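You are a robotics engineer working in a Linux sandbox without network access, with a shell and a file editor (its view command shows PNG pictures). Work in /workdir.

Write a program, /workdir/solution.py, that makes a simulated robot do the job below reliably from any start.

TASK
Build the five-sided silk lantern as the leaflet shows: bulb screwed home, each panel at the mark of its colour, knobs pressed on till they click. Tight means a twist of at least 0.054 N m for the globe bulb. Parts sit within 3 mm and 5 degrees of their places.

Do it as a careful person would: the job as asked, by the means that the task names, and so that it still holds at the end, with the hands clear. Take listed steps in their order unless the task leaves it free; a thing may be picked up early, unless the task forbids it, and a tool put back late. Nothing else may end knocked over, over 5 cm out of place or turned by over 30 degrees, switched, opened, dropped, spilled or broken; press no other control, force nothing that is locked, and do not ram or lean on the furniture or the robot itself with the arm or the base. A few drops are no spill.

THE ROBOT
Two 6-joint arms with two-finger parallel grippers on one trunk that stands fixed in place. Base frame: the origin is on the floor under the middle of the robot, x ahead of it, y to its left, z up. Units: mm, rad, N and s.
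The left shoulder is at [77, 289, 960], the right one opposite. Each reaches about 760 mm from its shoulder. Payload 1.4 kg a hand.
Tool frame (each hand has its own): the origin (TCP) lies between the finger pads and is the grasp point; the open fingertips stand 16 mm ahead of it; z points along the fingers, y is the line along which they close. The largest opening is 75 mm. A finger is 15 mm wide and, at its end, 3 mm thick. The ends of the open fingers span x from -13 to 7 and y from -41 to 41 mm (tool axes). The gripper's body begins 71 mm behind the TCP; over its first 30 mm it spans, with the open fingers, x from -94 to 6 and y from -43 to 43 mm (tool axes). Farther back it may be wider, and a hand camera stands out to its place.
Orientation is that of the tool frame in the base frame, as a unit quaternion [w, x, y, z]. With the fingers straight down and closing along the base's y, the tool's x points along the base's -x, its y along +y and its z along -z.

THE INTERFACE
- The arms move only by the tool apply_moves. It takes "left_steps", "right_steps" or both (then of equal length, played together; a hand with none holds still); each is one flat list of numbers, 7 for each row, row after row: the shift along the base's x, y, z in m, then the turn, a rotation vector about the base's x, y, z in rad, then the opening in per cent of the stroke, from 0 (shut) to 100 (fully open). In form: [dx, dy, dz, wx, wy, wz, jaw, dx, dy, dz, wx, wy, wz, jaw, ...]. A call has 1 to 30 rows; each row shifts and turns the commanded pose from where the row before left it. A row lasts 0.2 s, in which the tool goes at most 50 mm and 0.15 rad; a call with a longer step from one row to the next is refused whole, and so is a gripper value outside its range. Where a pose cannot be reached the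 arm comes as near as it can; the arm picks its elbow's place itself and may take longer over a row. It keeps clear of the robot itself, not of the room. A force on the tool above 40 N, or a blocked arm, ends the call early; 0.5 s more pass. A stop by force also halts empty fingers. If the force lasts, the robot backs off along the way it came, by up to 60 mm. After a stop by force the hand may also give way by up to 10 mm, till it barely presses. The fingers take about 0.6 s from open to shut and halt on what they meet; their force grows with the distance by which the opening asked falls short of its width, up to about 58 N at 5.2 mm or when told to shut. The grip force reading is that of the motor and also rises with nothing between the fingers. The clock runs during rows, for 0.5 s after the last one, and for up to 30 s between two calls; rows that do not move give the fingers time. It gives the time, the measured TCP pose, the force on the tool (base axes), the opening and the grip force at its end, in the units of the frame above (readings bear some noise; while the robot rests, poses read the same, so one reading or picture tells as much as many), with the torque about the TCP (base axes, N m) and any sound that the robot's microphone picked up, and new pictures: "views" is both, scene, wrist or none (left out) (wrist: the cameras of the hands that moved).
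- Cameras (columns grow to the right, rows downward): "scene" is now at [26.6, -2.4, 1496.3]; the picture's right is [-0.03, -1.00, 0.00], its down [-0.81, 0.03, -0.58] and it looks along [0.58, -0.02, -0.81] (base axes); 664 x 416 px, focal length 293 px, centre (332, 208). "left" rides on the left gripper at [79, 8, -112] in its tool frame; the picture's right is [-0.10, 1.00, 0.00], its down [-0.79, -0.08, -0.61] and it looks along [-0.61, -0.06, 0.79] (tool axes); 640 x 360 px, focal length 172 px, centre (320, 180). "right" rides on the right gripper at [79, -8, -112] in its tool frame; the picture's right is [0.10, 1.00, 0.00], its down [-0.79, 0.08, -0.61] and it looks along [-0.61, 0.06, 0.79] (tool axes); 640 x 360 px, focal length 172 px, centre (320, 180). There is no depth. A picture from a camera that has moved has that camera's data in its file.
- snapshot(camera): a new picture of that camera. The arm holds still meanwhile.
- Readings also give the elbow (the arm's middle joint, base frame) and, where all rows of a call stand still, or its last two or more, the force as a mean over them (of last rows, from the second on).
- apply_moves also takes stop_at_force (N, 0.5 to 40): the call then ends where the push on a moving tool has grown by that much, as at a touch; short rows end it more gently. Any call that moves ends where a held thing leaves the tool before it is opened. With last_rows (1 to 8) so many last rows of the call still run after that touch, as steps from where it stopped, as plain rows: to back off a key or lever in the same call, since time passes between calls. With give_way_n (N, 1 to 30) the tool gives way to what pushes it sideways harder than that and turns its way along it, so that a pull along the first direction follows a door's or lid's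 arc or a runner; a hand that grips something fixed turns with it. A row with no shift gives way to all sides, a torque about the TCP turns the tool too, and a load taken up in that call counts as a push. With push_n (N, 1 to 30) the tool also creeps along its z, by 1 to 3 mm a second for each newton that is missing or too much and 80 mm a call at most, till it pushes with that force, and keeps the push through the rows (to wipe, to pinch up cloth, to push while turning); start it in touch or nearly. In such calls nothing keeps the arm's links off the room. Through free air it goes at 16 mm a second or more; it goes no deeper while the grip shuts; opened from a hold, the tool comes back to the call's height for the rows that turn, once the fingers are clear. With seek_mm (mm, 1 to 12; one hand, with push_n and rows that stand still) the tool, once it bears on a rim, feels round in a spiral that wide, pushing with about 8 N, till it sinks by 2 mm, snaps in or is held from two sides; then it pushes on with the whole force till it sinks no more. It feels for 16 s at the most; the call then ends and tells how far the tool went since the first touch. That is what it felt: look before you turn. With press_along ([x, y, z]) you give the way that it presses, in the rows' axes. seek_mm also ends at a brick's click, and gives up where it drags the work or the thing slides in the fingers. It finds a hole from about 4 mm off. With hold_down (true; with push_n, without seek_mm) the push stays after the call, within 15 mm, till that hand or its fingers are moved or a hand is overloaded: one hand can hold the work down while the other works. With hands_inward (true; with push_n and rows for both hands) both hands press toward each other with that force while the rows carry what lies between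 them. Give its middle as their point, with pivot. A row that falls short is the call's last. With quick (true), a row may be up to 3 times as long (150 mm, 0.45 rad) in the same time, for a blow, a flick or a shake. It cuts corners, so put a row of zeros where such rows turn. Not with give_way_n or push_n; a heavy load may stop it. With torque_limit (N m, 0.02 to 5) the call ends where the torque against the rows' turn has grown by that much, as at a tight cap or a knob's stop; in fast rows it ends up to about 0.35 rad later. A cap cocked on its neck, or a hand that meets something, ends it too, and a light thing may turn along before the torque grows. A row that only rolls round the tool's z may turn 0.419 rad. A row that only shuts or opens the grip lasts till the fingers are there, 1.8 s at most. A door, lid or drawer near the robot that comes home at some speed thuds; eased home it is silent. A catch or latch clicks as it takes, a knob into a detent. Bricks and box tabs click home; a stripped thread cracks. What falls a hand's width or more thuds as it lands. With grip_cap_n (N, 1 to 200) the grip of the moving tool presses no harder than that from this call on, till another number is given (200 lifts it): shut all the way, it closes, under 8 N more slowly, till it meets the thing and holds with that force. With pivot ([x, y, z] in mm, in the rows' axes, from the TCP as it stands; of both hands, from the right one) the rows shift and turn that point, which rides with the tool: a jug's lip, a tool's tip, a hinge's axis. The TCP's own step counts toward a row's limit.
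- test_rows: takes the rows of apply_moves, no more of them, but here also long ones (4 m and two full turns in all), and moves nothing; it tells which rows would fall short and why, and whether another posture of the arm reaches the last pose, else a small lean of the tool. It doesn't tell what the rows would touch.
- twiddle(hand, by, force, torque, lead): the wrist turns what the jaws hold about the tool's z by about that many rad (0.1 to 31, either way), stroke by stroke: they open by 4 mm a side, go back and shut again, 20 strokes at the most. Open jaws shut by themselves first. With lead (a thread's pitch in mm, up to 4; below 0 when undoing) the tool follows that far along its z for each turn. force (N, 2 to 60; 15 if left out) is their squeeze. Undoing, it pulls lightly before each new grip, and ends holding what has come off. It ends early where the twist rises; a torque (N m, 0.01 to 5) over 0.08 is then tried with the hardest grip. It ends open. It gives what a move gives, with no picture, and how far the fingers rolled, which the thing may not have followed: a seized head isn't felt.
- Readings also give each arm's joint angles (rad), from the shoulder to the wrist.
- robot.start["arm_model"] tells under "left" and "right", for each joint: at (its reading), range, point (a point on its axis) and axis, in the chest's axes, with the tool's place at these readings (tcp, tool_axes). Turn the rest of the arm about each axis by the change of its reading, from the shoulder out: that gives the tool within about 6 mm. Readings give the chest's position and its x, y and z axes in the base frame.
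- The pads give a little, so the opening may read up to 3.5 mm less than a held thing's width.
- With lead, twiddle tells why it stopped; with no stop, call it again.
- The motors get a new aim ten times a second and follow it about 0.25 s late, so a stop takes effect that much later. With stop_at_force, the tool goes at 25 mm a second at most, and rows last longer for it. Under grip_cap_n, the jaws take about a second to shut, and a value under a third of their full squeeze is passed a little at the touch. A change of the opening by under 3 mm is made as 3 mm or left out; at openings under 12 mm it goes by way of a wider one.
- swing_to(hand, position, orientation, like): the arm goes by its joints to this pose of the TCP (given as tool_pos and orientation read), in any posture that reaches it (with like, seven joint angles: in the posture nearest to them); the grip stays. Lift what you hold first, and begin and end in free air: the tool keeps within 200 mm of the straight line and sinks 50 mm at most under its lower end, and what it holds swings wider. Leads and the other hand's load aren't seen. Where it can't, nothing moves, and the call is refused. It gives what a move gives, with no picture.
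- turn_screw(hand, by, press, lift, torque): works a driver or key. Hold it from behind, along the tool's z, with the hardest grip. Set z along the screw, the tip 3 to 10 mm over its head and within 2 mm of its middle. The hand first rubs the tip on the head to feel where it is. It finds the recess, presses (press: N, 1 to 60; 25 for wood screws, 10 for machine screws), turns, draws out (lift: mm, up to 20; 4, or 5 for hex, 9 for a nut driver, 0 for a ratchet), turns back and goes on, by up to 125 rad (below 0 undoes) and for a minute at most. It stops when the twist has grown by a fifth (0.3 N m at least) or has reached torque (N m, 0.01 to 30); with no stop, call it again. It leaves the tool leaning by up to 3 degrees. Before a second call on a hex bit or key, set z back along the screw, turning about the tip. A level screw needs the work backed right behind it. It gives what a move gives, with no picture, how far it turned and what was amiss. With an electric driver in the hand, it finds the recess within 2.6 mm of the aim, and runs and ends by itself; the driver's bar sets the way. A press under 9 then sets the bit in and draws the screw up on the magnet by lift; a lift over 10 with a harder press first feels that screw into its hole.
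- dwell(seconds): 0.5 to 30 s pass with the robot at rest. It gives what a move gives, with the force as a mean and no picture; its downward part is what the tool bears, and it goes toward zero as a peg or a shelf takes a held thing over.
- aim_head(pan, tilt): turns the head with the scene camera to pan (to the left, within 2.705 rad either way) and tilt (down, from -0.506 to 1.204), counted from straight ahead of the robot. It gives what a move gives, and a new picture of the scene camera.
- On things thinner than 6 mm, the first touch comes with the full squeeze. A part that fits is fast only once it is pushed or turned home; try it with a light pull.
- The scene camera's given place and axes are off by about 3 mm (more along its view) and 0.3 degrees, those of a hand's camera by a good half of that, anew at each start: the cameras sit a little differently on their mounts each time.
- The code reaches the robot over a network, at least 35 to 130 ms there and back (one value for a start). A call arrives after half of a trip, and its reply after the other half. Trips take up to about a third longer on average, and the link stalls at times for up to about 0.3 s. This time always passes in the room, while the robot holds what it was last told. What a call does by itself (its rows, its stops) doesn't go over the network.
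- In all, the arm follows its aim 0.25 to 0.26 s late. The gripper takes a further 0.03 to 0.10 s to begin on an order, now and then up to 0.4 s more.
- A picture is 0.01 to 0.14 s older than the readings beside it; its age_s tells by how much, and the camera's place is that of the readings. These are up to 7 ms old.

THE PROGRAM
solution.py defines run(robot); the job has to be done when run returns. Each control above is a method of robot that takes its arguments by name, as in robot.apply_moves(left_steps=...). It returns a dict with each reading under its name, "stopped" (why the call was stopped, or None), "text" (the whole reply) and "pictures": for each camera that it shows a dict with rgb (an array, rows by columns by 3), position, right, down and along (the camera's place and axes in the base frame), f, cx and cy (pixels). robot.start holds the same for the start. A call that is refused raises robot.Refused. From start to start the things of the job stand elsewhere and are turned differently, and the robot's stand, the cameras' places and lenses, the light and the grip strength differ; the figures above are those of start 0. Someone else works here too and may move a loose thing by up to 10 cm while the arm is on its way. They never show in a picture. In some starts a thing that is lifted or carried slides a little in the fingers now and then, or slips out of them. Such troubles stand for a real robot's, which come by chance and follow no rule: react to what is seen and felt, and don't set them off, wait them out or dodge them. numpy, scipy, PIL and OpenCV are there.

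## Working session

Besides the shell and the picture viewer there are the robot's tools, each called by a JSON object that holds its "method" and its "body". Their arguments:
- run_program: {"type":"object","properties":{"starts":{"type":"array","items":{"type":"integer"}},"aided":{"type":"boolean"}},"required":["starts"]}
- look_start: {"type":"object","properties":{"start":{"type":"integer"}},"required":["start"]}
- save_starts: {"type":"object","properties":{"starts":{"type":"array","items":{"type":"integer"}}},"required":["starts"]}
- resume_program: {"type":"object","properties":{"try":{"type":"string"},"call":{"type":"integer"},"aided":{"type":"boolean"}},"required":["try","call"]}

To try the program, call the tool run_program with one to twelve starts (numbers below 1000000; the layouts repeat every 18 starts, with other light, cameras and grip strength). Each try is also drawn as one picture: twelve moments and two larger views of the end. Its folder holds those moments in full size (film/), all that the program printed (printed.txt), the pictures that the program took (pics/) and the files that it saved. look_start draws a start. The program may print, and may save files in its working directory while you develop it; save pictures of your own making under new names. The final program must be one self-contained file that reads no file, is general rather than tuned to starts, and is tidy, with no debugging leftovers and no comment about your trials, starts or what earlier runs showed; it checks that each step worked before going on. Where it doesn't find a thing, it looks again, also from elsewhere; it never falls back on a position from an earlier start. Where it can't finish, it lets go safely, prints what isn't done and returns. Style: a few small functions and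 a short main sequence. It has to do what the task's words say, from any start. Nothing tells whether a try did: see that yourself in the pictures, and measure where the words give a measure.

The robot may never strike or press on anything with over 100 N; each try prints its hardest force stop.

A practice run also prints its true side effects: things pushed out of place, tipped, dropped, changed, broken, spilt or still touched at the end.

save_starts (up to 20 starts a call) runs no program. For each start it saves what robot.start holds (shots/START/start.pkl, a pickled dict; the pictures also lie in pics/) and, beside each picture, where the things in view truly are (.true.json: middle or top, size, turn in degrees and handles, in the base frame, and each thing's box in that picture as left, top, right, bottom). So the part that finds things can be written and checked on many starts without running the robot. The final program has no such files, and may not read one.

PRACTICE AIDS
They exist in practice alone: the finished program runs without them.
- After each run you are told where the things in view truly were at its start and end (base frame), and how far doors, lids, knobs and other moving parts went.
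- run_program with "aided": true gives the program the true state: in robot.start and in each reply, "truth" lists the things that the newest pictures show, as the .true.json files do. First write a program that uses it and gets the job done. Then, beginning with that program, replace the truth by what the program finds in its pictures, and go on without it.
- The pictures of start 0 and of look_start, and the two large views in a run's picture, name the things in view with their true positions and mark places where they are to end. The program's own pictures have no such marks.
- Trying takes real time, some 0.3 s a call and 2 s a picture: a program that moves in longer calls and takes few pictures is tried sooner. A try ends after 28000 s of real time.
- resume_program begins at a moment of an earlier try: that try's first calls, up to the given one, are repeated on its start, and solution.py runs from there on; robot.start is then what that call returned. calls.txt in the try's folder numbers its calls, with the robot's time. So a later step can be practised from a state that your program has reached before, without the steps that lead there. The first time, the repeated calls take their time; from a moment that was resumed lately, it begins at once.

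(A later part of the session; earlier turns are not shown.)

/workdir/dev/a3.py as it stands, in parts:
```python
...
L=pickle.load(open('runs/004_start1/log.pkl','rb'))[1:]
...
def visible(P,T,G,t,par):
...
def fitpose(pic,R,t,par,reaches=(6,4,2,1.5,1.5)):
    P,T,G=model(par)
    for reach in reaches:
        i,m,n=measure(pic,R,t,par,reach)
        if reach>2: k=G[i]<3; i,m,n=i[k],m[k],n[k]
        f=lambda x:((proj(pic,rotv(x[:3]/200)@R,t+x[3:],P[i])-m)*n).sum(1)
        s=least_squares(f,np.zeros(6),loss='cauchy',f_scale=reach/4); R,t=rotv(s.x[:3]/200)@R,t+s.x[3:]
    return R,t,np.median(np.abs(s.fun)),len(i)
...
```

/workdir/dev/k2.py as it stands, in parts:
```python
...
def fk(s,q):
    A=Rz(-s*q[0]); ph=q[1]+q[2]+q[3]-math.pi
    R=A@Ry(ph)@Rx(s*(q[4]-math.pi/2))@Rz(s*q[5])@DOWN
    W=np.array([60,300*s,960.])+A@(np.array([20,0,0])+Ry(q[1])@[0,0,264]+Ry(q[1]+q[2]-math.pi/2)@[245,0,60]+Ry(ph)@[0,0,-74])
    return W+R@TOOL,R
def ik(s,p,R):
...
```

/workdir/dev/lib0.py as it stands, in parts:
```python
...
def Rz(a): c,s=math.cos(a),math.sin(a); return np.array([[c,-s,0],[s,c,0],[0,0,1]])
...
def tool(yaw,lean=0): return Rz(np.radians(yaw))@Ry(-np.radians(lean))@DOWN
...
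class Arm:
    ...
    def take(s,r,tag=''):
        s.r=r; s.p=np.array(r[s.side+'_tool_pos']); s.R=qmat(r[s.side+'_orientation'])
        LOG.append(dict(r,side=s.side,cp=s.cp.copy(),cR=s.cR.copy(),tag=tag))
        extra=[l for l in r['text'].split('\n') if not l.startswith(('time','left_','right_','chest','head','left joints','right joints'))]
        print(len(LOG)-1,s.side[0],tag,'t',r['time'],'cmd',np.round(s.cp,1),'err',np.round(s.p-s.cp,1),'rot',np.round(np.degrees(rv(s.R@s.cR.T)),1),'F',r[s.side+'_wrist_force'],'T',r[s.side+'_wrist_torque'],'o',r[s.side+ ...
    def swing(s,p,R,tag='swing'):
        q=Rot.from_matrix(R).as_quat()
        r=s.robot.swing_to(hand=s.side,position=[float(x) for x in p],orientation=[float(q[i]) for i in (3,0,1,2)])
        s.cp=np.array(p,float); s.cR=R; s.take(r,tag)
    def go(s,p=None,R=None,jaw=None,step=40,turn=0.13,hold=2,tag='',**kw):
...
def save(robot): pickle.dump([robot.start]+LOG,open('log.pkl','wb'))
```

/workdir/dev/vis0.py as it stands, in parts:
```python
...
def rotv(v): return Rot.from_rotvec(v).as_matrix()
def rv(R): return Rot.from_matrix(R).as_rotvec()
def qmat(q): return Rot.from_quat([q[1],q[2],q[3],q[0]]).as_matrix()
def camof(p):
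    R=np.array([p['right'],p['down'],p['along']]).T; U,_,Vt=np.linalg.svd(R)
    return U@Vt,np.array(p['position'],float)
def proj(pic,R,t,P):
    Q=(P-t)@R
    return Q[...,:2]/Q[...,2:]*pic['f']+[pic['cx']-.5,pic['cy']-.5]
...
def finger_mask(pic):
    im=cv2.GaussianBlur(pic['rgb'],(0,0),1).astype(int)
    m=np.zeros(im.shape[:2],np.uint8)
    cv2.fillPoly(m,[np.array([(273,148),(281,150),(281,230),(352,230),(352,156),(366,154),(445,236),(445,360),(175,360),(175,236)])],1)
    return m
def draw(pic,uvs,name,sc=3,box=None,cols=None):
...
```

```bash
cd /workdir; cat > dev/a5.py <<'EOF'
import sys; sys.path.insert(0,'dev')
import a3
from a3 import *
def woodness(pic):
    if 'W' not in pic:
        f=np.log(pic['rgb'].astype('f4')+8); rg=f[...,0]-f[...,1]; bg=f[...,2]-f[...,1]; l=f.mean(2)
        pic['W']=(np.exp(-.5*(((rg-.28)/.1)**2+((bg+.28)/.11)**2))*np.clip((l-3.5)*2,0,1)).astype('f4')
    return pic['W']
def search2(pic,uv,nrm,reach,usew):
    img=pic['rgb'].astype('f4'); W=woodness(pic)
    s=np.arange(-reach-2,reach+2.01,0.5); tan=np.c_[-nrm[:,1],nrm[:,0]]; prof=0; w=0
    for o in (-0.7,0,0.7):
        q=((uv+o*tan)[:,None]+s[None,:,None]*nrm[:,None]).astype('f4')
        prof=prof+cv2.remap(img,q[...,0],q[...,1],cv2.INTER_CUBIC,borderMode=cv2.BORDER_REPLICATE)/3
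        w=w+cv2.remap(W,q[...,0],q[...,1],cv2.INTER_LINEAR)/3
    g=np.linalg.norm(prof[:,2:]-prof[:,:-2],axis=2); a,b,c=g[:,1:-3],g[:,2:-2],g[:,3:-1]; s=s[3:-3]
    sc=(b>=a)*(b>=c)*b/(b+15)*np.exp(-.5*(s/reach)**2)*np.where(usew[:,None],w[:,:-6]*(1.2-w[:,6:]),1)
    k=sc.argmax(1); i=np.arange(len(uv)); a,b,c=a[i,k],b[i,k],c[i,k]
    return s[k]+0.25*(a-c)/np.minimum(a-2*b+c,-1e-6),(sc[i,k]>.08)&(b>6)
names='Rw zw m0 m1 ml h0 hw0 h1 hw1 h2 zf ro ri rb zs'.split()
par0=np.array([95,34.3,65.6,75,16,66.8,6.3,73.2,6.3,80.5,16,14.2,7.1,16.9,60])
def model(par):
    Rw,zw,m0,m1,ml,h0,hw0,h1,hw1,h2,zf,ro,ri,rb,zs=par
    P=[];T=[];G=[]
    def add(a,b,n,g,Rm,tr=0.15):
        a=Rm@np.array(a,float); b=Rm@np.array(b,float); s=np.linspace(tr,1-tr,n)[:,None]
        P.append(a+s*(b-a)); T.append(np.tile((b-a)/np.linalg.norm(b-a),(n,1))); G.extend([g]*n)
    c,s=np.cos(np.pi/5),np.sin(np.pi/5)
    for k in range(5):
        A=Rz(k*2*np.pi/5); B=Rz((k+.5)*2*np.pi/5)
        add([Rw*c,-Rw*s,zw],[Rw*c,Rw*s,zw],40,0,B,0.03)
        add([m0,-ml,zw],[m0,ml,zw],12,1,B,.08); add([m1,-ml,zw],[m1,ml,zw],12,7,B,.08)
        add([m0,ml,zw],[m1,ml,zw],3,1,B,.3); add([m1,-ml,zw],[m0,-ml,zw],3,1,B,.3)
        H=[[h0,-hw0,zw],[h0,hw0,zw],[h1,hw1,zw],[h2,0,zw],[h1,-hw1,zw]]
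        for j in range(5): add(H[j],H[(j+1)%5],3,2,A,.3)
        Rf=106.15
        add([Rf*c,-Rf*s,zf],[Rf*c,Rf*s,zf],30,3,B,0.05)
        add([Rf*c,-Rf*s,0],[Rf*c,Rf*s,0],30,4,B,0.05)
    a=np.linspace(0,2*np.pi,30,endpoint=False)
    for r,z,g in((ro,zs,5),(ri,zs,6),(rb,zw,8)):
        P.append(np.c_[r*np.cos(a),r*np.sin(a),0*a+z]); T.append(np.c_[-np.sin(a),np.cos(a),0*a]); G.extend([g]*30)
    return np.vstack(P),np.vstack(T),np.array(G)
def measure(pic,R,t,par,reach):
    P,T,G=model(par); uv=proj(pic,R,t,P); d=proj(pic,R,t,P+.1*T)-uv; d/=np.linalg.norm(d,axis=1)[:,None]; n=np.c_[-d[:,1],d[:,0]]
    N=np.c_[T[:,1],-T[:,0],0*T[:,0]]; face=((t-P)*N).sum(1)/np.linalg.norm(t-P,axis=1)
    v=visible(P,T,G,t,par); v[G==4]=face[G==4]>.12; v[G==6]=face[G==6]>0; v[G==5]=face[G==5]<0
    v&=(uv>3).all(1)&(uv<[636,356]).all(1)
    iu=np.clip(uv.round().astype(int),0,[639,359]); v&=finger_mask(pic)[iu[:,1],iu[:,0]]==0
    off,ok=search2(pic,uv,n,reach,G<3)
    i=np.flatnonzero(v&ok)
    return i,uv[i]+off[i,None]*n[i],n[i]
a3.measure=measure; a3.model=model
def coarse(pic,R,t,par):
    W=cv2.GaussianBlur(woodness(pic),(0,0),1.0)
    P,T,G=model(par); P,T=P[G<3][::2],T[G<3][::2]; best=(-1e9,)
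    for roll in np.radians([-6,-3,0,3,6]):
      for dz in(-10,0,10):
        R1=R@Rz(roll); t1=t+[0,0,dz]; uv=proj(pic,R1,t1,P); d=proj(pic,R1,t1,P+.1*T)-uv; d/=np.linalg.norm(d,axis=1)[:,None]; n=np.c_[-d[:,1],d[:,0]]
        sh=np.mgrid[-26:27:2,-26:27:2].reshape(2,-1).T
        def at(o): iu=np.clip((uv+o*n).round().astype(int)[None]+sh[:,None],0,[639,359]); return W[iu[...,1],iu[...,0]]
        sc=(at(-2.5)-at(2.5)).mean(1); k=sc.argmax()
        if sc[k]>best[0]: best=(sc[k],R1@rotv(np.array([sh[k,1],-sh[k,0],0])/pic['f']),t1)
    return best[1:]
if __name__=='__main__':
    views=[];par=par0.copy()
    for j in list(range(2,14))+[77,78,85,86]:
        pic=L[j]['pictures']['right']; R,t=camof(pic); R,t=Rb.T@R,Rb.T@(t-tb)
        R1,t1=coarse(pic,R,t,par); R1,t1,e,n=fitpose(pic,R1,t1,par,(6,4,3,2,1.5,1.5)); views.append([pic,R1,t1,R,t])
    for it,reach in enumerate((4,3,2,1.5,1.5)):
        M=[measure(v[0],v[1],v[2],par,reach) for v in views]
        def f(x):
            P,T,G=model(par+x[:len(par)]); o=[]
            for k,(v,(i,m,n)) in enumerate(zip(views,M)):
                y=x[len(par)+6*k:][:6]; o.append(((proj(v[0],rotv(y[:3]/200)@v[1],v[2]+y[3:],P[i])-m)*n).sum(1))
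            return np.concatenate(o+[x[:len(par)]*.02,[(par+x[:len(par)])[14]-60,x[3]]])
        s=least_squares(f,np.zeros(len(par)+6*len(views)),loss='soft_l1',f_scale=0.2,max_nfev=12)
        par=par+s.x[:len(par)]
        for k,v in enumerate(views):
            y=s.x[len(par)+6*k:][:6]; v[1]=rotv(y[:3]/200)@v[1]; v[2]=v[2]+y[3:]
        print(dict(zip(names,par.round(2).tolist())),np.median(np.abs(s.fun)))
    G=model(par)[2]; gi=np.concatenate([G[m[0]] for m in M]); r=s.fun[:len(gi)]
    for g in range(9): print(g,(gi==g).sum(),np.median(r[gi==g]) if (gi==g).any() else 0,np.median(np.abs(r[gi==g])) if (gi==g).any() else 0)
    for v in views: print(np.degrees(Rb@rv(v[1]@v[3].T)),Rb@(v[2]-v[4]))
    pickle.dump(par,open('tmp/par.pkl','wb'))
    cv2.imwrite('tmp/a.png',np.hstack([draw(views[k][0],[proj(*views[k][:3],model(par)[0][M[k][0]])],None,4,(200,0,420,210)) for k in (12,7)]))
EOF
time python3 dev/a5.py
```

```text
{'Rw': 95.06, 'zw': 34.17, 'm0': 65.59, 'm1': 75.0, 'ml': 16.04, 'h0': 66.8, 'hw0': 6.33, 'h1': 73.21, 'hw1': 6.25, 'h2': 80.55, 'zf': 15.52, 'ro': 14.34, 'ri': 7.68, 'rb': 16.93, 'zs': 60.0} 0.10248563736579053
{'Rw': 95.07, 'zw': 34.17, 'm0': 65.6, 'm1': 75.0, 'ml': 16.04, 'h0': 66.8, 'hw0': 6.34, 'h1': 73.22, 'hw1': 6.25, 'h2': 80.56, 'zf': 15.82, 'ro': 14.34, 'ri': 7.69, 'rb': 16.95, 'zs': 60.0} 0.09802696382629628
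{'Rw': 95.07, 'zw': 34.17, 'm0': 65.61, 'm1': 75.0, 'ml': 16.05, 'h0': 66.8, 'hw0': 6.34, 'h1': 73.22, 'hw1': 6.24, 'h2': 80.56, 'zf': 15.98, 'ro': 14.35, 'ri': 7.68, 'rb': 16.95, 'zs': 60.0} 0.09516400660045253
{'Rw': 95.06, 'zw': 34.17, 'm0': 65.6, 'm1': 75.0, 'ml': 16.04, 'h0': 66.8, 'hw0': 6.34, 'h1': 73.21, 'hw1': 6.24, 'h2': 80.56, 'zf': 15.96, 'ro': 14.34, 'ri': 7.69, 'rb': 16.95, 'zs': 60.0} 0.09296084798176926
{'Rw': 95.06, 'zw': 34.16, 'm0': 65.6, 'm1': 75.0, 'ml': 16.04, 'h0': 66.8, 'hw0': 6.34, 'h1': 73.21, 'hw1': 6.24, 'h2': 80.56, 'zf': 15.96, 'ro': 14.34, 'ri': 7.7, 'rb': 16.95, 'zs': 60.0} 0.09339689326212045
0 2542 0.007045907084024132 0.0827451730834397
1 1280 -0.010803458653298719 0.10483200205818613
2 1094 -0.023408148876023112 0.08217665511457097
3 778 -0.0033893919296284747 0.1269068259545137
4 0 0 0
5 256 -0.014878215578394575 0.07747482661405009
6 222 0.014408512456939165 0.22685534045743183
7 0 0 0
8 67 -0.007640808589140736 0.06669720073981936
[ 1.41 -3.02  3.39] [-4.89 -2.77 -3.92]
[ 1.27 -2.87  3.53] [-4.67 -2.18 -3.18]
[ 1.77 -2.54  3.14] [-0.35  2.08 -0.95]
[ 2.   -2.26  3.16] [-1.2   6.35  2.95]
[ 1.16 -2.57  3.6 ] [-11.33  -2.68  -0.98]
[ 1.23 -2.54  3.65] [-14.53   1.84   3.6 ]
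[-0.44 -3.51  2.72] [-2.94 -3.21  0.46]
[-1.39 -3.93  1.94] [-2.77 -3.58  3.63]
[ 1.14 -4.9   2.8 ] [1.51 2.79 3.3 ]
[ 0.06 -1.35  2.79] [-9.56 -1.27  1.17]
[ 2.1  -2.73  3.31] [-4.88 -2.67 -5.64]
[ 1.27 -2.79  3.32] [-4.48 -2.78 -3.78]
[ 1.17 -2.86  3.33] [-4.1  -3.02 -3.06]
[ 1.2  -2.83  3.37] [-3.83 -3.28 -2.83]
[ 1.99 -2.56  3.53] [-2.43  1.54 -2.19]
[ 1.84 -2.78  3.41] [-2.2   1.95 -2.99]
real	0m9.311s
user	0m12.925s
sys	0m0.318s
```

View /workdir/tmp/a.png

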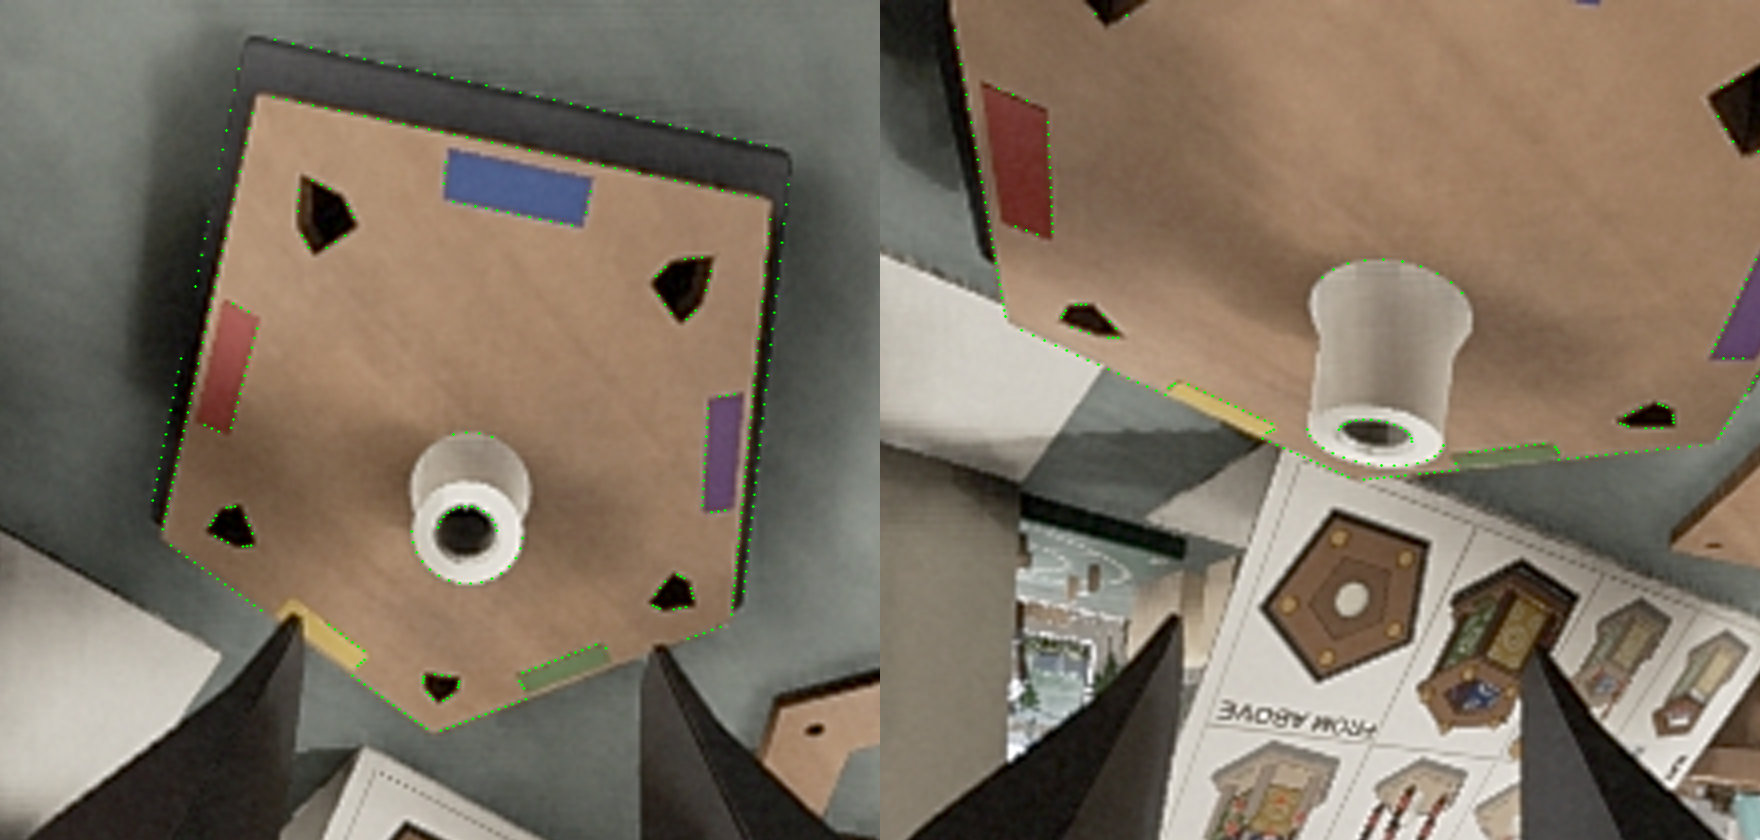

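```bash
cd /workdir; cat > dev/a6.py <<'EOF'
import sys; sys.path.insert(0,'dev')
from a5 import *
np.set_printoptions(precision=1,suppress=True,linewidth=170)
par=pickle.load(open('tmp/par.pkl','rb'))
out=[]
for j,r in enumerate(L):
    if 'right' not in (r.get('pictures') or {}): continue
    pic=r['pictures']['right']; Rr,tr=camof(pic); R,t=Rb.T@Rr,Rb.T@(tr-tb)
    if out and r['tag']=='step': R1,t1=dR@R,t+dt
    else: R1,t1=coarse(pic,R,t,par)
    R1,t1,e,n=fitpose(pic,R1,t1,par,(6,4,3,2,1.5,1.5)); dR,dt=R1@R.T,t1-t
    out.append(dict(j=j,Rr=Rr,tr=tr,Rt=Rb@R1,tt=Rb@t1+tb,e=e,n=n,r={k:v for k,v in r.items() if k!='pictures'}))
pickle.dump(out,open('tmp/true004.pkl','wb'))
# camera mount as read
Ms=[(qmat(o['r']['right_orientation']).T@o['Rr'],qmat(o['r']['right_orientation']).T@(o['tr']-o['r']['right_tool_pos'])) for o in out]
Rm=Rot.from_matrix([m[0] for m in Ms]).mean().as_matrix(); tm=np.mean([m[1] for m in Ms],0); print(Rm.round(4).tolist(),tm.round(2).tolist())
for o in out:
    def Q(R,t): Rt=R@Rm.T; p=t-Rt@tm; return p,ik(-1,p,Rt)
    pr,qr=Q(o['Rr'],o['tr']); pt,qt=Q(o['Rt'],o['tt'])
    if o['j']<14 or o['j']>76 or o['j']%3==0: print(o['j'],o['r']['tag'],'%.2f'%o['e'],o['n'],'q',' '.join('%5.2f'%x for x in qr),'dq',' '.join('%6.1f'%x for x in 1000*(qt-qr)),'dp',pt-pr)
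EOF
time python3 dev/a6.py
```

```text
[[0.0979, -0.7871, -0.609], [0.9952, 0.0775, 0.0599], [0.0001, -0.6119, 0.7909]] [78.5, -7.09, -111.7]
2 view 0.07 434 q  0.53  0.58  1.18  1.37  1.57 -0.00 dq   18.1  -64.2   88.1  -82.4    4.0  -41.3 dp [-2.2  3.7  0.8]
3 view 0.09 450 q  0.53  0.63  1.44  1.06  1.57 -0.00 dq   19.8  -53.6   73.9  -74.6    4.8  -41.9 dp [-2.3  4.3  1.3]
4 view 0.09 409 q  0.62  0.60  1.56  1.01  1.57 -0.94 dq   13.6  -46.3   64.2  -72.0    0.6  -41.3 dp [0.2 5.1 1.2]
5 view 0.10 379 q  0.64  0.50  1.71  0.95  1.57 -1.62 dq   12.3  -41.0   51.1  -62.3   -4.9  -42.9 dp [0.1 7.1 2.7]
6 view 0.10 358 q  0.44  0.60  1.55  1.02  1.57  0.94 dq   18.7  -47.7   63.6  -65.3    0.9  -44.2 dp [-4.5  4.1  1.7]
7 view 0.10 360 q  0.41  0.48  1.74  0.94  1.57  1.71 dq   19.4  -42.2   49.7  -55.8   -1.5  -44.1 dp [-5.   6.2  3.5]
8 view 0.10 374 q  0.52  0.24  2.11  0.30  1.58  0.01 dq   19.7  -49.3   52.5  -53.2   18.6  -42.8 dp [-2.6  1.3  6.3]
9 view 0.15 280 q  0.52  0.13  2.51 -0.34  1.57  0.01 dq   24.4  -51.9   47.9  -43.7   28.5  -48.7 dp [-4.5 -0.   9.6]
10 view 0.09 321 q  0.42  0.34  1.92  0.64  1.11 -1.09 dq   13.4  -56.5   67.0  -77.5    6.7  -43.1 dp [0.4 3.6 5.3]
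11 view 0.10 386 q  0.63  0.34  1.91  0.65  2.04  1.10 dq   23.0  -36.7   40.6  -37.7    6.5  -31.5 dp [-5.7  4.3  3.8]
12 view 0.08 419 q  0.53  0.92  1.03  1.44  1.58  0.01 dq   16.1  -63.9  103.0  -99.8    1.1  -42.4 dp [-0.8  4.3 -2.4]
13 view 0.10 457 q  0.52  0.64  1.36  1.16  1.58  0.00 dq   17.0  -54.4   77.1  -76.5    4.6  -41.0 dp [-1.9  3.4  0.4]
15 step 0.09 460 q  0.52  0.64  1.36  1.16  1.58  0.00 dq   18.8  -54.8   77.4  -76.7    5.1  -41.0 dp [-2.1  3.9  0.5]
18 step 0.08 469 q  0.52  0.64  1.34  1.16  1.58 -0.00 dq   18.7  -56.0   78.6  -77.5    4.1  -42.2 dp [-2.2  4.1  0.8]
21 step 0.09 470 q  0.52  0.64  1.33  1.16  1.58 -0.00 dq   18.1  -56.5   78.5  -77.3    4.5  -42.8 dp [-1.9  3.9  1.1]
24 step 0.08 459 q  0.52  0.64  1.35  1.16  1.58 -0.00 dq   16.1  -55.8   77.3  -76.6    3.8  -43.2 dp [-1.6  3.2  1. ]
27 step 0.08 443 q  0.52  0.63  1.37  1.15  1.58 -0.00 dq   14.7  -53.0   75.0  -74.9    4.8  -42.4 dp [-1.3  2.5  0.3]
30 step 0.08 411 q  0.53  0.63  1.39  1.15  1.58 -0.00 dq   14.7  -53.5   74.8  -75.7    5.6  -42.8 dp [-1.1  2.5  0.4]
33 step 0.09 412 q  0.52  0.63  1.39  1.15  1.57 -0.00 dq   16.5  -56.0   78.7  -77.8    4.9  -42.3 dp [-1.9  2.9  0.4]
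36 step 0.09 451 q  0.53  0.63  1.37  1.15  1.57 -0.00 dq   14.6  -55.4   78.1  -78.7    5.5  -42.7 dp [-1.1  2.5  0.5]
39 step 0.08 462 q  0.53  0.63  1.36  1.15  1.57  0.01 dq   14.0  -58.7   81.9  -80.8    5.1  -43.2 dp [-1.2  2.3  0.9]
42 step 0.09 460 q  0.53  0.63  1.36  1.15  1.58  0.00 dq   16.6  -54.9   76.9  -77.6    4.1  -43.1 dp [-1.5  3.5  0.8]
45 step 0.08 463 q  0.53  0.63  1.36  1.15  1.57  0.00 dq   19.8  -56.2   78.1  -77.6    4.9  -42.0 dp [-2.3  4.3  0.9]
48 step 0.08 453 q  0.52  0.63  1.37  1.15  1.57 -0.00 dq   19.8  -55.3   77.2  -76.6    4.5  -41.6 dp [-2.4  4.3  0.7]
51 step 0.09 451 q  0.52  0.63  1.38  1.15  1.57 -0.00 dq   17.2  -53.7   75.0  -74.9    4.3  -42.2 dp [-1.8  3.5  0.6]
54 step 0.09 454 q  0.52  0.63  1.38  1.15  1.57 -0.00 dq   14.2  -56.0   78.7  -78.0    3.3  -43.2 dp [-1.4  2.5  0.5]
57 step 0.09 447 q  0.52  0.63  1.37  1.16  1.57 -0.00 dq   16.0  -54.3   76.0  -77.1    5.2  -41.2 dp [-1.3  3.1  0.4]
60 step 0.09 455 q  0.52  0.62  1.36  1.17  1.57 -0.00 dq   14.1  -55.3   77.8  -78.0    3.8  -43.1 dp [-1.1  2.5  0.3]
63 step 0.08 456 q  0.52  0.63  1.36  1.17  1.57 -0.00 dq   14.7  -56.6   79.0  -77.5    4.8  -43.0 dp [-1.5  2.4  0.6]
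66 step 0.09 463 q  0.52  0.63  1.36  1.16  1.57 -0.00 dq   15.3  -54.7   76.2  -75.0    4.7  -42.3 dp [-1.6  2.8  0.8]
69 step 0.09 463 q  0.52  0.62  1.38  1.14  1.57 -0.00 dq   14.3  -55.0   75.5  -76.0    4.4  -43.2 dp [-1.   2.6  1.1]
72 step 0.09 463 q  0.52  0.62  1.38  1.14  1.57 -0.00 dq   15.1  -53.7   74.4  -75.5    5.0  -42.5 dp [-1.1  2.9  0.8]
77  0.09 439 q  0.52  0.65  1.45  1.03  1.57 -0.00 dq   16.3  -52.7   73.4  -74.5    5.7  -42.0 dp [-1.5  3.1  1.3]
78  0.10 389 q  0.52  0.71  1.53  0.89  1.57 -0.00 dq   15.5  -50.7   73.2  -76.2    4.7  -43.6 dp [-1.4  3.   1.5]
79  0.09 309 q  0.52  0.71  1.53  0.84  1.57 -0.00 dq   14.2  -48.6   69.6  -77.9    4.2  -43.8 dp [-0.   3.4  2.1]
80  0.09 310 q  0.52  0.71  1.53  0.85  1.57 -0.00 dq   14.6  -48.0   70.5  -82.0    4.1  -43.8 dp [0.4 3.9 1.5]
81  0.11 338 q  0.52  0.71  1.51  0.95  1.57 -0.00 dq   14.0  -49.5   73.4  -77.5    4.7  -43.2 dp [-1.   2.4  0.4]
82  0.10 315 q  0.52  0.69  1.49  0.99  1.57 -0.00 dq   14.8  -49.6   73.0  -77.3    5.3  -42.9 dp [-0.9  2.6  0.2]
83  0.09 348 q  0.63  0.57  1.66  0.93  1.57 -0.57 dq   17.1  -43.9   60.5  -69.8    6.5  -37.2 dp [-0.1  4.4  0.5]
84  0.10 329 q  0.63  0.59  1.73  0.80  1.57 -0.58 dq   16.6  -45.7   61.9  -71.2    7.1  -38.7 dp [-0.   4.2  1.8]
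85  0.11 355 q  0.66  0.59  1.74  0.86  1.52 -0.57 dq   23.1  -48.2   63.7  -70.6    0.8  -38.6 dp [-2.4  6.1  1.2]
86  0.08 424 q  0.64  0.49  1.54  1.13  1.56 -0.58 dq   22.4  -50.5   65.2  -72.8    2.3  -37.2 dp [-1.5  6.5  0.5]
real	0m5.680s
user	0m5.794s
sys	0m0.271s
```

```bash
cd /workdir
sed -n '/^LIM=/,/^def margin/p' dev/k2.py | head -n -1 >> dev/lib0.py
cat >> dev/lib0.py <<'EOF'
class JArm(Arm):
    def __init__(s,robot,side):
        super().__init__(robot,side); s.s=1 if side=='left' else -1
        s.up=np.array([5,20,12,9,9,10])/1000; s.dn=-np.array([5,25,19,9,9,10])/1000
    @property
    def q(s):
        q=np.array(s.r[s.side+'_joint angles'])[[0,1,3,4,5,6]]
        J=s.jac(q)[:3]; W=np.vstack([J/0.12,np.eye(6)/0.0005]); b=np.r_[(s.p-fk(s.s,q)[0])/0.12,np.zeros(6)]
        return q+np.linalg.lstsq(W,b,rcond=None)[0]
    def jac(s,q):
        p,R=fk(s.s,q); return np.array([np.r_[(lambda a:np.r_[a[0]-p,rv(a[1]@R.T)])(fk(s.s,q+1e-5*e))]/1e-5 for e in np.eye(6)]).T
    def qrows(s,qs,tag='',**kw):
        rows=[]
        for q in qs:
            p,R=fk(s.s,q); rows+=list((p-s.cp)/1000)+list(rv(R@s.cR.T))+[s.jaw]; s.cp,s.cR=p,R
        s.take(s.robot.apply_moves(**{s.side+'_steps':[float(x) for x in rows]},**kw),tag)
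    def settle(s,p,R,n=4,hold=1,log=True):
        qt=ik(s.s,np.array(p,float),R); errs=[]
        for it in range(n):
            q=s.q; qc=ik(s.s,s.cp,s.cR); e=qt-q; lag=qc-q
            want=np.where(e>0,s.up,s.dn)
            eng=(np.sign(e)==s.last) if it else np.zeros(6,bool)
            new=np.where(np.abs(e)<0.0006,qc,np.where(eng,qc+e,qt+0.8*want))
            s.last=np.where(np.abs(e)<0.0006,s.last if it else 0,np.sign(e))
            s.qrows([new]*(1+hold),'settle'); errs.append(s.p-p)
            if log: print('   e',np.round(1000*(s.q-qt),1),'lag',np.round(1000*(new-s.q),1),np.round(s.p-p,1))
        return errs
EOF
cat > dev/e3.py <<'EOF'
def run(robot):
    L=JArm(robot,'left'); R=JArm(robot,'right'); A=np.array; V=dict(views='wrist')
    rng=np.random.default_rng(0)
    L.swing([250,420,970],tool(0)); R.swing([300,-200,960],tool(20))
    res={}
    for k in range(6):
        p=A([387,-111,880])+rng.uniform(-60,60,3); M=tool(rng.uniform(-40,90),rng.uniform(0,30))
        R.go(p+[0,0,30],M,hold=0); R.go(p,M); res.setdefault('settle',[]).append(R.settle(p,M,5))
    for per,amp in((1,2.5),(2,1.8)):
      for k in range(4):
        p=A([387,-111,880])+rng.uniform(-60,60,3); M=tool(rng.uniform(-40,90),rng.uniform(0,30))
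        R.go(p+[0,0,30],M,hold=0); R.go(p,M); qt=ik(-1,p,M); qc=qt.copy(); errs=[]
        for it in range(3):
            a=np.array([5,22,16,-10,10,10])/1000*amp
            qs=[qc+a*(-1)**i*f for i,f in enumerate(np.linspace(1,0.25,10)) for _ in range(per)]+[qc]*2
            R.qrows(qs,'dither'); print('   e',np.round(1000*(R.q-qt),1),np.round(R.p-p,1)); errs.append(R.p-p); qc=qc+qt-R.q
        res.setdefault('dither%d'%per,[]).append(errs)
    for k,v in res.items(): print('RES',k,np.sqrt((np.array(v)**2).mean(0)).round(2).tolist())
    # the gripper seen from the side
    R.go([350,-60,900],tool(0),jaw=40)
    L.go([330,200,900],tool(-60,45)); L.go([350,70,880],tool(-90,50),**V); R.go([350,-60,900],tool(80),jaw=0,hold=4); L.go(**V)
    L.go([330,200,900],tool(-60,45)); L.go([250,420,970],tool(0))
    M=Rot.from_rotvec(np.radians([-1.2,2.8,-3.3])).as_matrix()@tool(30); p=A([389.5,-116,795])
    R.go(p+[0,0,50],M,jaw=70); R.go(p,M,step=15); R.settle(p,M,3); R.go(**V)
    R.go(jaw=0,hold=4,**V)
    for i in range(4): R.go(R.cp+[0,0,12],step=5,tag='lift')
    R.go(**V)
    for i in range(3): R.go(R.cp+[-15,0,0],step=5,tag='drag')
    R.go(**V)
    R.go(R.cp+[0,0,-48],step=5,**V)
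    R.go(jaw=70,hold=4,**V)
    R.go(R.cp+[0,0,100],**V)
    save(robot)
EOF
cat dev/lib0.py dev/e3.py > solution.py
```

```text
(no output)
```

{"method": "run_program", "body": {"starts": [1]}}

```text
start 1: the program crashed; ended at 57 s after 47 calls; force stops 0; side effects: none; picture: runs/005_start1/film.png
truly, at the start (base frame, mm): lantern base middle [378.0, -112.0, 770.0], turned 84.0 degrees; grooved post middle [456.0, -280.0, 816.0], turned 172.0 degrees; blue silk panel middle [306.0, -347.0, 801.0], turned 12.0 degrees; grooved post middle [449.0, -324.0, 816.0], turned 172.0 degrees; red silk panel middle [322.0, -422.0, 801.0], turned 12.0 degrees; grooved post middle [442.0, -369.0, 816.0], turned 172.0 degrees; yellow silk panel middle [299.0, -316.0, 801.0], turned 12.0 degrees; grooved post middle [436.0, -413.0, 816.0], turned 172.0 degrees; green silk panel middle [314.0, -387.0, 801.0], turned 12.0 degrees; grooved post middle [429.0, -458.0, 816.0], turned 172.0 degrees; purple silk panel middle [329.0, -453.0, 801.0], turned 12.0 degrees; five-sided crown ring middle [386.0, 137.0, 745.0], turned -102.0 degrees; globe bulb middle [391.0, 316.0, 756.0], turned 115.0 degrees; brass ball knob middle [189.0, -122.0, 750.0], turned -76.0 degrees; brass ball knob middle [241.0, 152.0, 750.0], turned -52.0 degrees; brass ball knob middle [236.0, 61.0, 750.0], turned -118.0 degrees
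truly, at the end (base frame, mm): lantern base middle [378.0, -112.0, 770.0], turned 84.0 degrees; grooved post middle [456.0, -280.0, 816.0], turned 172.0 degrees; blue silk panel middle [306.0, -347.0, 801.0], turned 12.0 degrees; grooved post middle [449.0, -324.0, 816.0], turned 172.0 degrees; red silk panel middle [322.0, -422.0, 801.0], turned 12.0 degrees; grooved post middle [442.0, -369.0, 816.0], turned 172.0 degrees; yellow silk panel middle [299.0, -316.0, 801.0], turned 12.0 degrees; grooved post middle [436.0, -413.0, 816.0], turned 172.0 degrees; green silk panel middle [314.0, -387.0, 801.0], turned 12.0 degrees; grooved post middle [429.0, -458.0, 816.0], turned 172.0 degrees; purple silk panel middle [329.0, -453.0, 801.0], turned 12.0 degrees; five-sided crown ring middle [386.0, 137.0, 745.0], turned -102.0 degrees; globe bulb middle [391.0, 316.0, 756.0], turned 115.0 degrees; brass ball knob middle [189.0, -122.0, 750.0], turned -76.0 degrees; brass ball knob middle [241.0, 152.0, 750.0], turned -52.0 degrees; brass ball knob middle [236.0, 61.0, 750.0], turned -118.0 degrees
T [0.04, -0.01, 0.01] o 75.0 0.1 
38 r  t 48.8 cmd [373.  -51.3 937.7] err [ 1.1 -1.3  6.9] rot [0.6 0.1 0.4] F [0.3, -0.8, 0.8] T [-0.02, 0.05, 0.06] o 75.0 0.1 
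39 r settle t 49.9 cmd [371.5 -51.6 929.1] err [ 2.8 -0.9  9.1] rot [ 0.9 -0.4  0.2] F [1.2, 0.5, 0.3] T [-0.04, 0.02, 0.05] o 75.0 0.1 
   e [-6.4  2.4 -5.8  5.4 -5.8 -3. ] lag [ 10.4  13.6  15.4 -12.6  13.   11. ] [ 1.3 -1.2  0.5]
40 r settle t 50.9 cmd [370.9 -49.9 941.3] err [ 2.  -1.7 -3.9] rot [-0.2  1.1  0.3] F [0.9, 0.8, 0.9] T [-0.03, 0.05, 0.0] o 75.0 0.1 
   e [-0.2  0.6  0.4  0.  -0.5 -1.1] lag [ 10.6 -20.6  15.  -12.6  13.5  12.1] [-0.1 -0.3 -0.3]
41 r settle t 52.0 cmd [370.9 -49.9 941.5] err [ 1.8 -1.4 -4.6] rot [-0.3  1.1  0.2] F [2.0, 1.1, -0.1] T [-0.01, 0.0, 0.04] o 75.0 0.1 
   e [ 0.9  0.5  2.5 -1.8  1.1 -0. ] lag [  9.5 -21.1  12.9 -10.8  12.   12.1] [-0.3  0.  -0.8]
42 r settle t 53.0 cmd [375.  -49.7 949.7] err [ -0.9  -2.7 -12.4] rot [-1.4  0.9  0.5] F [0.0, -0.7, -0.7] T [0.0, -0.03, 0.02] o 75.0 0.0 
   e [-4.8  0.8  0.5 -1.  -2.7 -0.1] lag [  0.8 -21.4 -15.7   8.2  -4.5  12.2] [ 1.1 -1.1 -0.4]
43 r settle t 54.0 cmd [374.3 -49.2 949.9] err [ -0.6  -2.4 -12.5] rot [-0.9  1.4  0.4] F [-0.6, -0.5, -0.8] T [0.01, 0.03, 0.02] o 75.0 0.1 
   e [-1.9  0.7  0.5 -1.9 -0.6  1.9] lag [  5.9 -22.1 -15.7  10.1   7.8  10.2] [ 0.7 -0.3 -0.3]
44 r  t 55.3 cmd [ 409.6 -124.3  866.2] err [-2.6 -2.1  5.8] rot [-0.6  0.1 -1.9] F [0.7, 0.2, 0.0] T [0.03, 0.06, -0.01] o 75.0 0.1 
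45 r  t 56.5 cmd [ 409.6 -124.3  836.2] err [ 1.7 -0.5  4.8] rot [-0.1 -0.6 -0.8] F [0.2, -0.6, 1.4] T [-0.01, 0.01, -0.01] o 75.0 0.1 
Traceback (most recent call last):
  File "solution.py", line 94, in run
    R.qrows(qs,'dither'); print('   e',np.round(1000*(R.q-qt),1),np.round(R.p-p,1)); errs.append(R.p-p); qc=qc+qt-R.q
    ~~~~~~~^^^^^^^^^^^^^
  File "solution.py", line 67, in qrows
    s.take(s.robot.apply_moves(**{s.side+'_steps':[float(x) for x in rows]},**kw),tag)
           ~~~~~~~~~~~~~~~~~~~^^^^^^^^^^^^^^^^^^^^^^^^^^^^^^^^^^^^^^^^^^^^^^^^^^^
Refused: row 2 steps farther than a row can; nothing moved
```

```bash
cd /workdir; grep "   e" runs/005_start1/printed.txt | head -25; sed -i "s/R.qrows(qs,'dither')/R.qrows(qs,'dither',quick=True)/; s/for k in range(6):/for k in range(1):/; s/((1,2.5),(2,1.8))/((1,2.0),(2,1.5))/" dev/e3.py; cat dev/lib0.py dev/e3.py > solution.py
```

```text
   e [-1.3 -1.8  5.9 -2.7 -7.5 -1.7] lag [ 5.3 17.8  3.7 -4.5 14.7  9.7] [-1.5 -0.1 -0.7]
   e [-1.  -0.4  4.2 -1.1  1.2 -0.6] lag [  6.3  18.3 -19.4   8.3  13.5  10.3] [-0.7 -1.2 -0.9]
   e [-1.1  1.1 -0.8 -0.9 -0.7  1.4] lag [  7.5  16.7 -18.6   9.2  -6.5   8.9] [ 0.6 -0.1 -0.2]
   e [-0.2 -0.9  1.2 -2.9  0.9 -1.6] lag [  7.6 -19.1   8.4  12.1   6.3  -6.4] [0.4 0.  0.1]
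   e [ 0.5  0.5 -1.1  2.2 -0.5 -0.7] lag [  7.   15.5 -14.1   9.9  -6.7   8.7] [-0.2  0.   0.1]
   e [ 1.1 -4.8 -2.2  9.5  1.8  2.1] lag [ -5.1  20.8  11.8 -16.7  -9.  -10.1] [-1.2 -0.4  2. ]
   e [-2.6  4.9  3.3 -4.  -0.4 -1.9] lag [ -2.5  15.8   8.5 -12.7  -8.6  -8.2] [ 0.2 -1.2 -2.6]
   e [ 0.5  2.3  5.4 -9.  -2.  -2. ] lag [  3.5 -22.3 -20.6  16.2  -7.   10. ] [ 0.1  0.4 -1.9]
   e [-0.6  2.9 -3.4  2.8 -0.3  0.1] lag [  4.6 -25.2 -17.2  13.4   7.5   9.8] [ 0.3 -0.1 -0.3]
   e [-0.9 -2.8 -1.9  1.7 -0.2  0.1] lag [  5.5 -22.4  11.5  -8.9   7.4   9.9] [ 0.5 -0.2  1.7]
   e [-0.4 -4.3 -0.3  4.5 -7.  -4.5] lag [ -3.6  20.3   9.9 -11.7  14.2  12.5] [-1.3  0.6  1.5]
   e [-2.6  0.   0.2 -2.2 -1.9  2.4] lag [-1.4 20.3  9.4 -9.5 16.1 10.1] [ 0.7 -0.3  0. ]
   e [-0.9  4.   0.5 -0.6  0.2  1.5] lag [ 4.9 16.4  9.1  7.8 15.9 -9.5] [ 0.1 -0.3 -1.7]
   e [-0.3  1.2  2.2 -0.3  3.4 -0.6] lag [  5.1 -21.2   7.4   7.5  12.7  -8.9] [-0.3 -0.9 -1. ]
   e [ 1.3 -3.8  1.8  1.2  1.7 -2.4] lag [  3.6 -17.4 -17.    6.   -8.9  -7.1] [-0.7  0.1  0.9]
   e [-1.5  3.2 -6.4  5.1  3.7 -0.2] lag [  5.5  12.8  16.  -12.3 -10.9  -7.8] [ 1.2 -0.6  0.5]
   e [-1.7  0.9  5.  -1.6 -1.1 -2.3] lag [  7.1 -20.9  11.  -10.7  -9.8  -5.7] [-0.7 -1.3 -1.7]
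   e [-1.6  0.4  4.7 -1.6 -0.2 -0.3] lag [  8.7 -21.3 -19.9   8.8   7.4   8.3] [-0.5 -1.2 -1.4]
   e [-1.1  0.2 -0.6 -1.8 -0.4 -0.2] lag [  9.9 -21.1 -19.3  10.6   7.6   8.2] [0.7 0.1 0. ]
   e [ 0.2  0.1 -0.7 -1.8 -0.5 -0.2] lag [  9.7 -21.  -19.1  12.4   7.7   8.2] [0.4 0.6 0.1]
   e [-0.3 -2.4  4.1  3.8  5.   6.3] lag [ -3.7  18.4   5.5 -11.  -12.2 -14.3] [-1.7 -1.5 -0.6]
   e [-1.9  4.1  4.2  2.2 -3.2 -5.6] lag [ -2.1  14.3 -19.4 -13.2  -9.   -8.7] [-1.9 -1.1 -2.3]
   e [-0.5 -9.6  5.9 -5.3 -2.8 -3.7] lag [  4.5 -10.4 -25.2  -7.9  10.   11.7] [-0.1  0.2  1.3]
   e [ 2.6 -2.3  0.7 -3.6  2.6  1.1] lag [  1.4  18.3 -25.9  10.8   7.4  10.6] [0.6 0.7 0.5]
   e [-2.4  4.7 -3.1 -3.4 -1.9 -1.7] lag [ -1.6  13.6 -22.8  14.3  -5.3  -6.3] [ 1.6  0.4 -0.5]
```

{"method": "run_program", "body": {"starts": [1], "aided": true}}

```text
start 1: the program ran to its end; ended at 182 s after 75 calls; force stops 0; side effects: none; picture: runs/006_start1/film.png
truly, at the start (base frame, mm): lantern base middle [378.0, -112.0, 770.0], turned 84.0 degrees; grooved post middle [456.0, -280.0, 816.0], turned 172.0 degrees; blue silk panel middle [306.0, -347.0, 801.0], turned 12.0 degrees; grooved post middle [449.0, -324.0, 816.0], turned 172.0 degrees; red silk panel middle [322.0, -422.0, 801.0], turned 12.0 degrees; grooved post middle [442.0, -369.0, 816.0], turned 172.0 degrees; yellow silk panel middle [299.0, -316.0, 801.0], turned 12.0 degrees; grooved post middle [436.0, -413.0, 816.0], turned 172.0 degrees; green silk panel middle [314.0, -387.0, 801.0], turned 12.0 degrees; grooved post middle [429.0, -458.0, 816.0], turned 172.0 degrees; purple silk panel middle [329.0, -453.0, 801.0], turned 12.0 degrees; five-sided crown ring middle [386.0, 137.0, 745.0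], turned -102.0 degrees; globe bulb middle [391.0, 316.0, 756.0], turned 115.0 degrees; brass ball knob middle [189.0, -122.0, 750.0], turned -76.0 degrees; brass ball knob middle [241.0, 152.0, 750.0], turned -52.0 degrees; brass ball knob middle [236.0, 61.0, 750.0], turned -118.0 degrees
truly, at the end (base frame, mm): lantern base middle [341.0, -112.0, 770.0], turned 83.0 degrees; grooved post middle [456.0, -280.0, 816.0], turned 172.0 degrees; blue silk panel middle [306.0, -347.0, 801.0], turned 12.0 degrees; grooved post middle [449.0, -324.0, 816.0], turned 172.0 degrees; red silk panel middle [322.0, -422.0, 801.0], turned 12.0 degrees; grooved post middle [442.0, -369.0, 816.0], turned 172.0 degrees; yellow silk panel middle [299.0, -316.0, 801.0], turned 12.0 degrees; grooved post middle [436.0, -413.0, 816.0], turned 172.0 degrees; green silk panel middle [314.0, -387.0, 801.0], turned 12.0 degrees; grooved post middle [429.0, -458.0, 816.0], turned 172.0 degrees; purple silk panel middle [329.0, -453.0, 801.0], turned 12.0 degrees; five-sided crown ring middle [386.0, 137.0, 745.0], turned -102.0 degrees; globe bulb middle [391.0, 316.0, 756.0], turned 115.0 degrees; brass ball knob middle [189.0, -122.0, 750.0], turned -76.0 degrees; brass ball knob middle [241.0, 152.0, 750.0], turned -52.0 degrees; brass ball knob middle [236.0, 61.0, 750.0], turned -118.0 degrees
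1  11. ] [2.6 1.2 3.8]
59 r settle t 157.7 cmd [ 388.9 -116.1  788.2] err [0.6 0.1 5.5] rot [ 0.1 -1.2  1.1] F [-0.9, -0.4, 0.7] T [0.01, -0.02, 0.04] o 52.5 0.0 
   e [ 0.4  2.8  0.6 -3.   0.1 -1. ] lag [ -5.1  25.4 -17.4  10.2  -9.2  12. ] [ 0.   0.  -1.3]
60 r settle t 158.8 cmd [ 395.4 -112.5  805.8] err [ -6.   -3.4 -11.8] rot [-1.1  1.1  0.9] F [-0.4, 0.4, -0.1] T [-0.04, -0.08, 0.03] o 52.5 0.0 
   e [-0.9  0.9  2.2 -3.4 -2.2  1.1] lag [ -3.9 -20.9 -19.6  13.6  -6.9  11. ] [-0.1  0.1 -1. ]
61 r  t 160.0 cmd [ 395.4 -112.5  805.8] err [ -5.8  -3.4 -11.7] rot [-1.1  1.1  0.9] F [-0.1, 0.8, -0.8] T [-0.02, -0.08, 0.02] o 52.5 0.1 
62 r  t 161.8 cmd [ 395.4 -112.5  805.8] err [ -5.2  -3.6 -11.6] rot [-1.1  1.   0.9] F [0.7, 0.0, -0.2] T [-0.12, -0.04, 0.14] o 32.8 54.2 
63 r lift t 163.5 cmd [ 395.4 -112.5  817.8] err [ -6.   -4.4 -22.9] rot [-1.2  1.2  0.9] F [-0.4, 1.7, -6.1] T [-0.07, -0.06, 0.07] o 32.8 54.3 
64 r lift t 165.1 cmd [ 395.4 -112.5  829.8] err [ -5.9  -4.4 -34.5] rot [-1.2  1.2  0.8] F [-0.7, -0.2, -10.6] T [0.01, -0.05, 0.02] o 32.8 53.7 
65 r lift t 166.8 cmd [ 395.4 -112.5  841.8] err [ -9.1  -5.8 -43.2] rot [-1.7  2.1  0.7] F [-1.3, 0.2, -14.1] T [-0.03, -0.02, 0.0] o 32.8 54.3 
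66 r lift t 168.4 cmd [ 395.4 -112.5  853.8] err [ -8.   -5.6 -48.3] rot [-1.9  2.5  0.6] F [0.5, -0.2, -14.7] T [0.05, -0.05, 0.02] o 32.8 54.2 
67 r  t 169.7 cmd [ 395.4 -112.5  853.8] err [ -7.8  -5.5 -48.1] rot [-1.9  2.5  0.6] F [-0.6, 0.2, -14.7] T [0.05, -0.04, 0.02] o 32.8 54.1 
68 r drag t 171.3 cmd [ 380.4 -112.5  853.8] err [ -1.7  -5.4 -40.5] rot [-1.8  2.1  0.2] F [3.2, 1.0, -14.6] T [0.01, -0.01, 0.0] o 32.8 54.5 
69 r drag t 172.9 cmd [ 365.4 -112.5  853.8] err [ -0.4  -5.4 -37.7] rot [-1.6  1.9  0.3] F [2.9, 1.4, -14.4] T [-0.01, 0.02, 0.05] o 32.8 53.7 
70 r drag t 174.6 cmd [ 350.4 -112.5  853.8] err [ -1.3  -5.7 -35. ] rot [-1.7  1.8  0.3] F [2.6, 1.3, -13.6] T [-0.06, -0.02, 0.0] o 32.8 54.2 
71 r  t 175.8 cmd [ 350.4 -112.5  853.8] err [ -1.4  -5.7 -35. ] rot [-1.7  1.8  0.3] F [1.8, 1.8, -14.1] T [0.0, 0.0, 0.01] o 32.8 54.1 
72 r  t 178.9 cmd [ 350.4 -112.5  805.8] err [  0.6  -3.8 -11.6] rot [-0.3 -0.4  0.1] F [1.6, -0.8, -6.2] T [0.06, 0.04, 0.02] o 32.6 53.6 
73 r  t 180.8 cmd [ 350.4 -112.5  805.8] err [-5.2 -6.9 -9.8] rot [-1.1  1.1  0.2] F [-0.3, -0.9, -1.0] T [-0.03, -0.03, 0.0] o 52.6 0.1 
74 r  t 182.4 cmd [ 350.4 -112.5  905.8] err [-1.2 -5.3 -7.2] rot [-0.7  0.6  0.2] F [-0.3, -0.5, -0.7] T [0.01, -0.02, -0.03] o 52.6 0.1
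```

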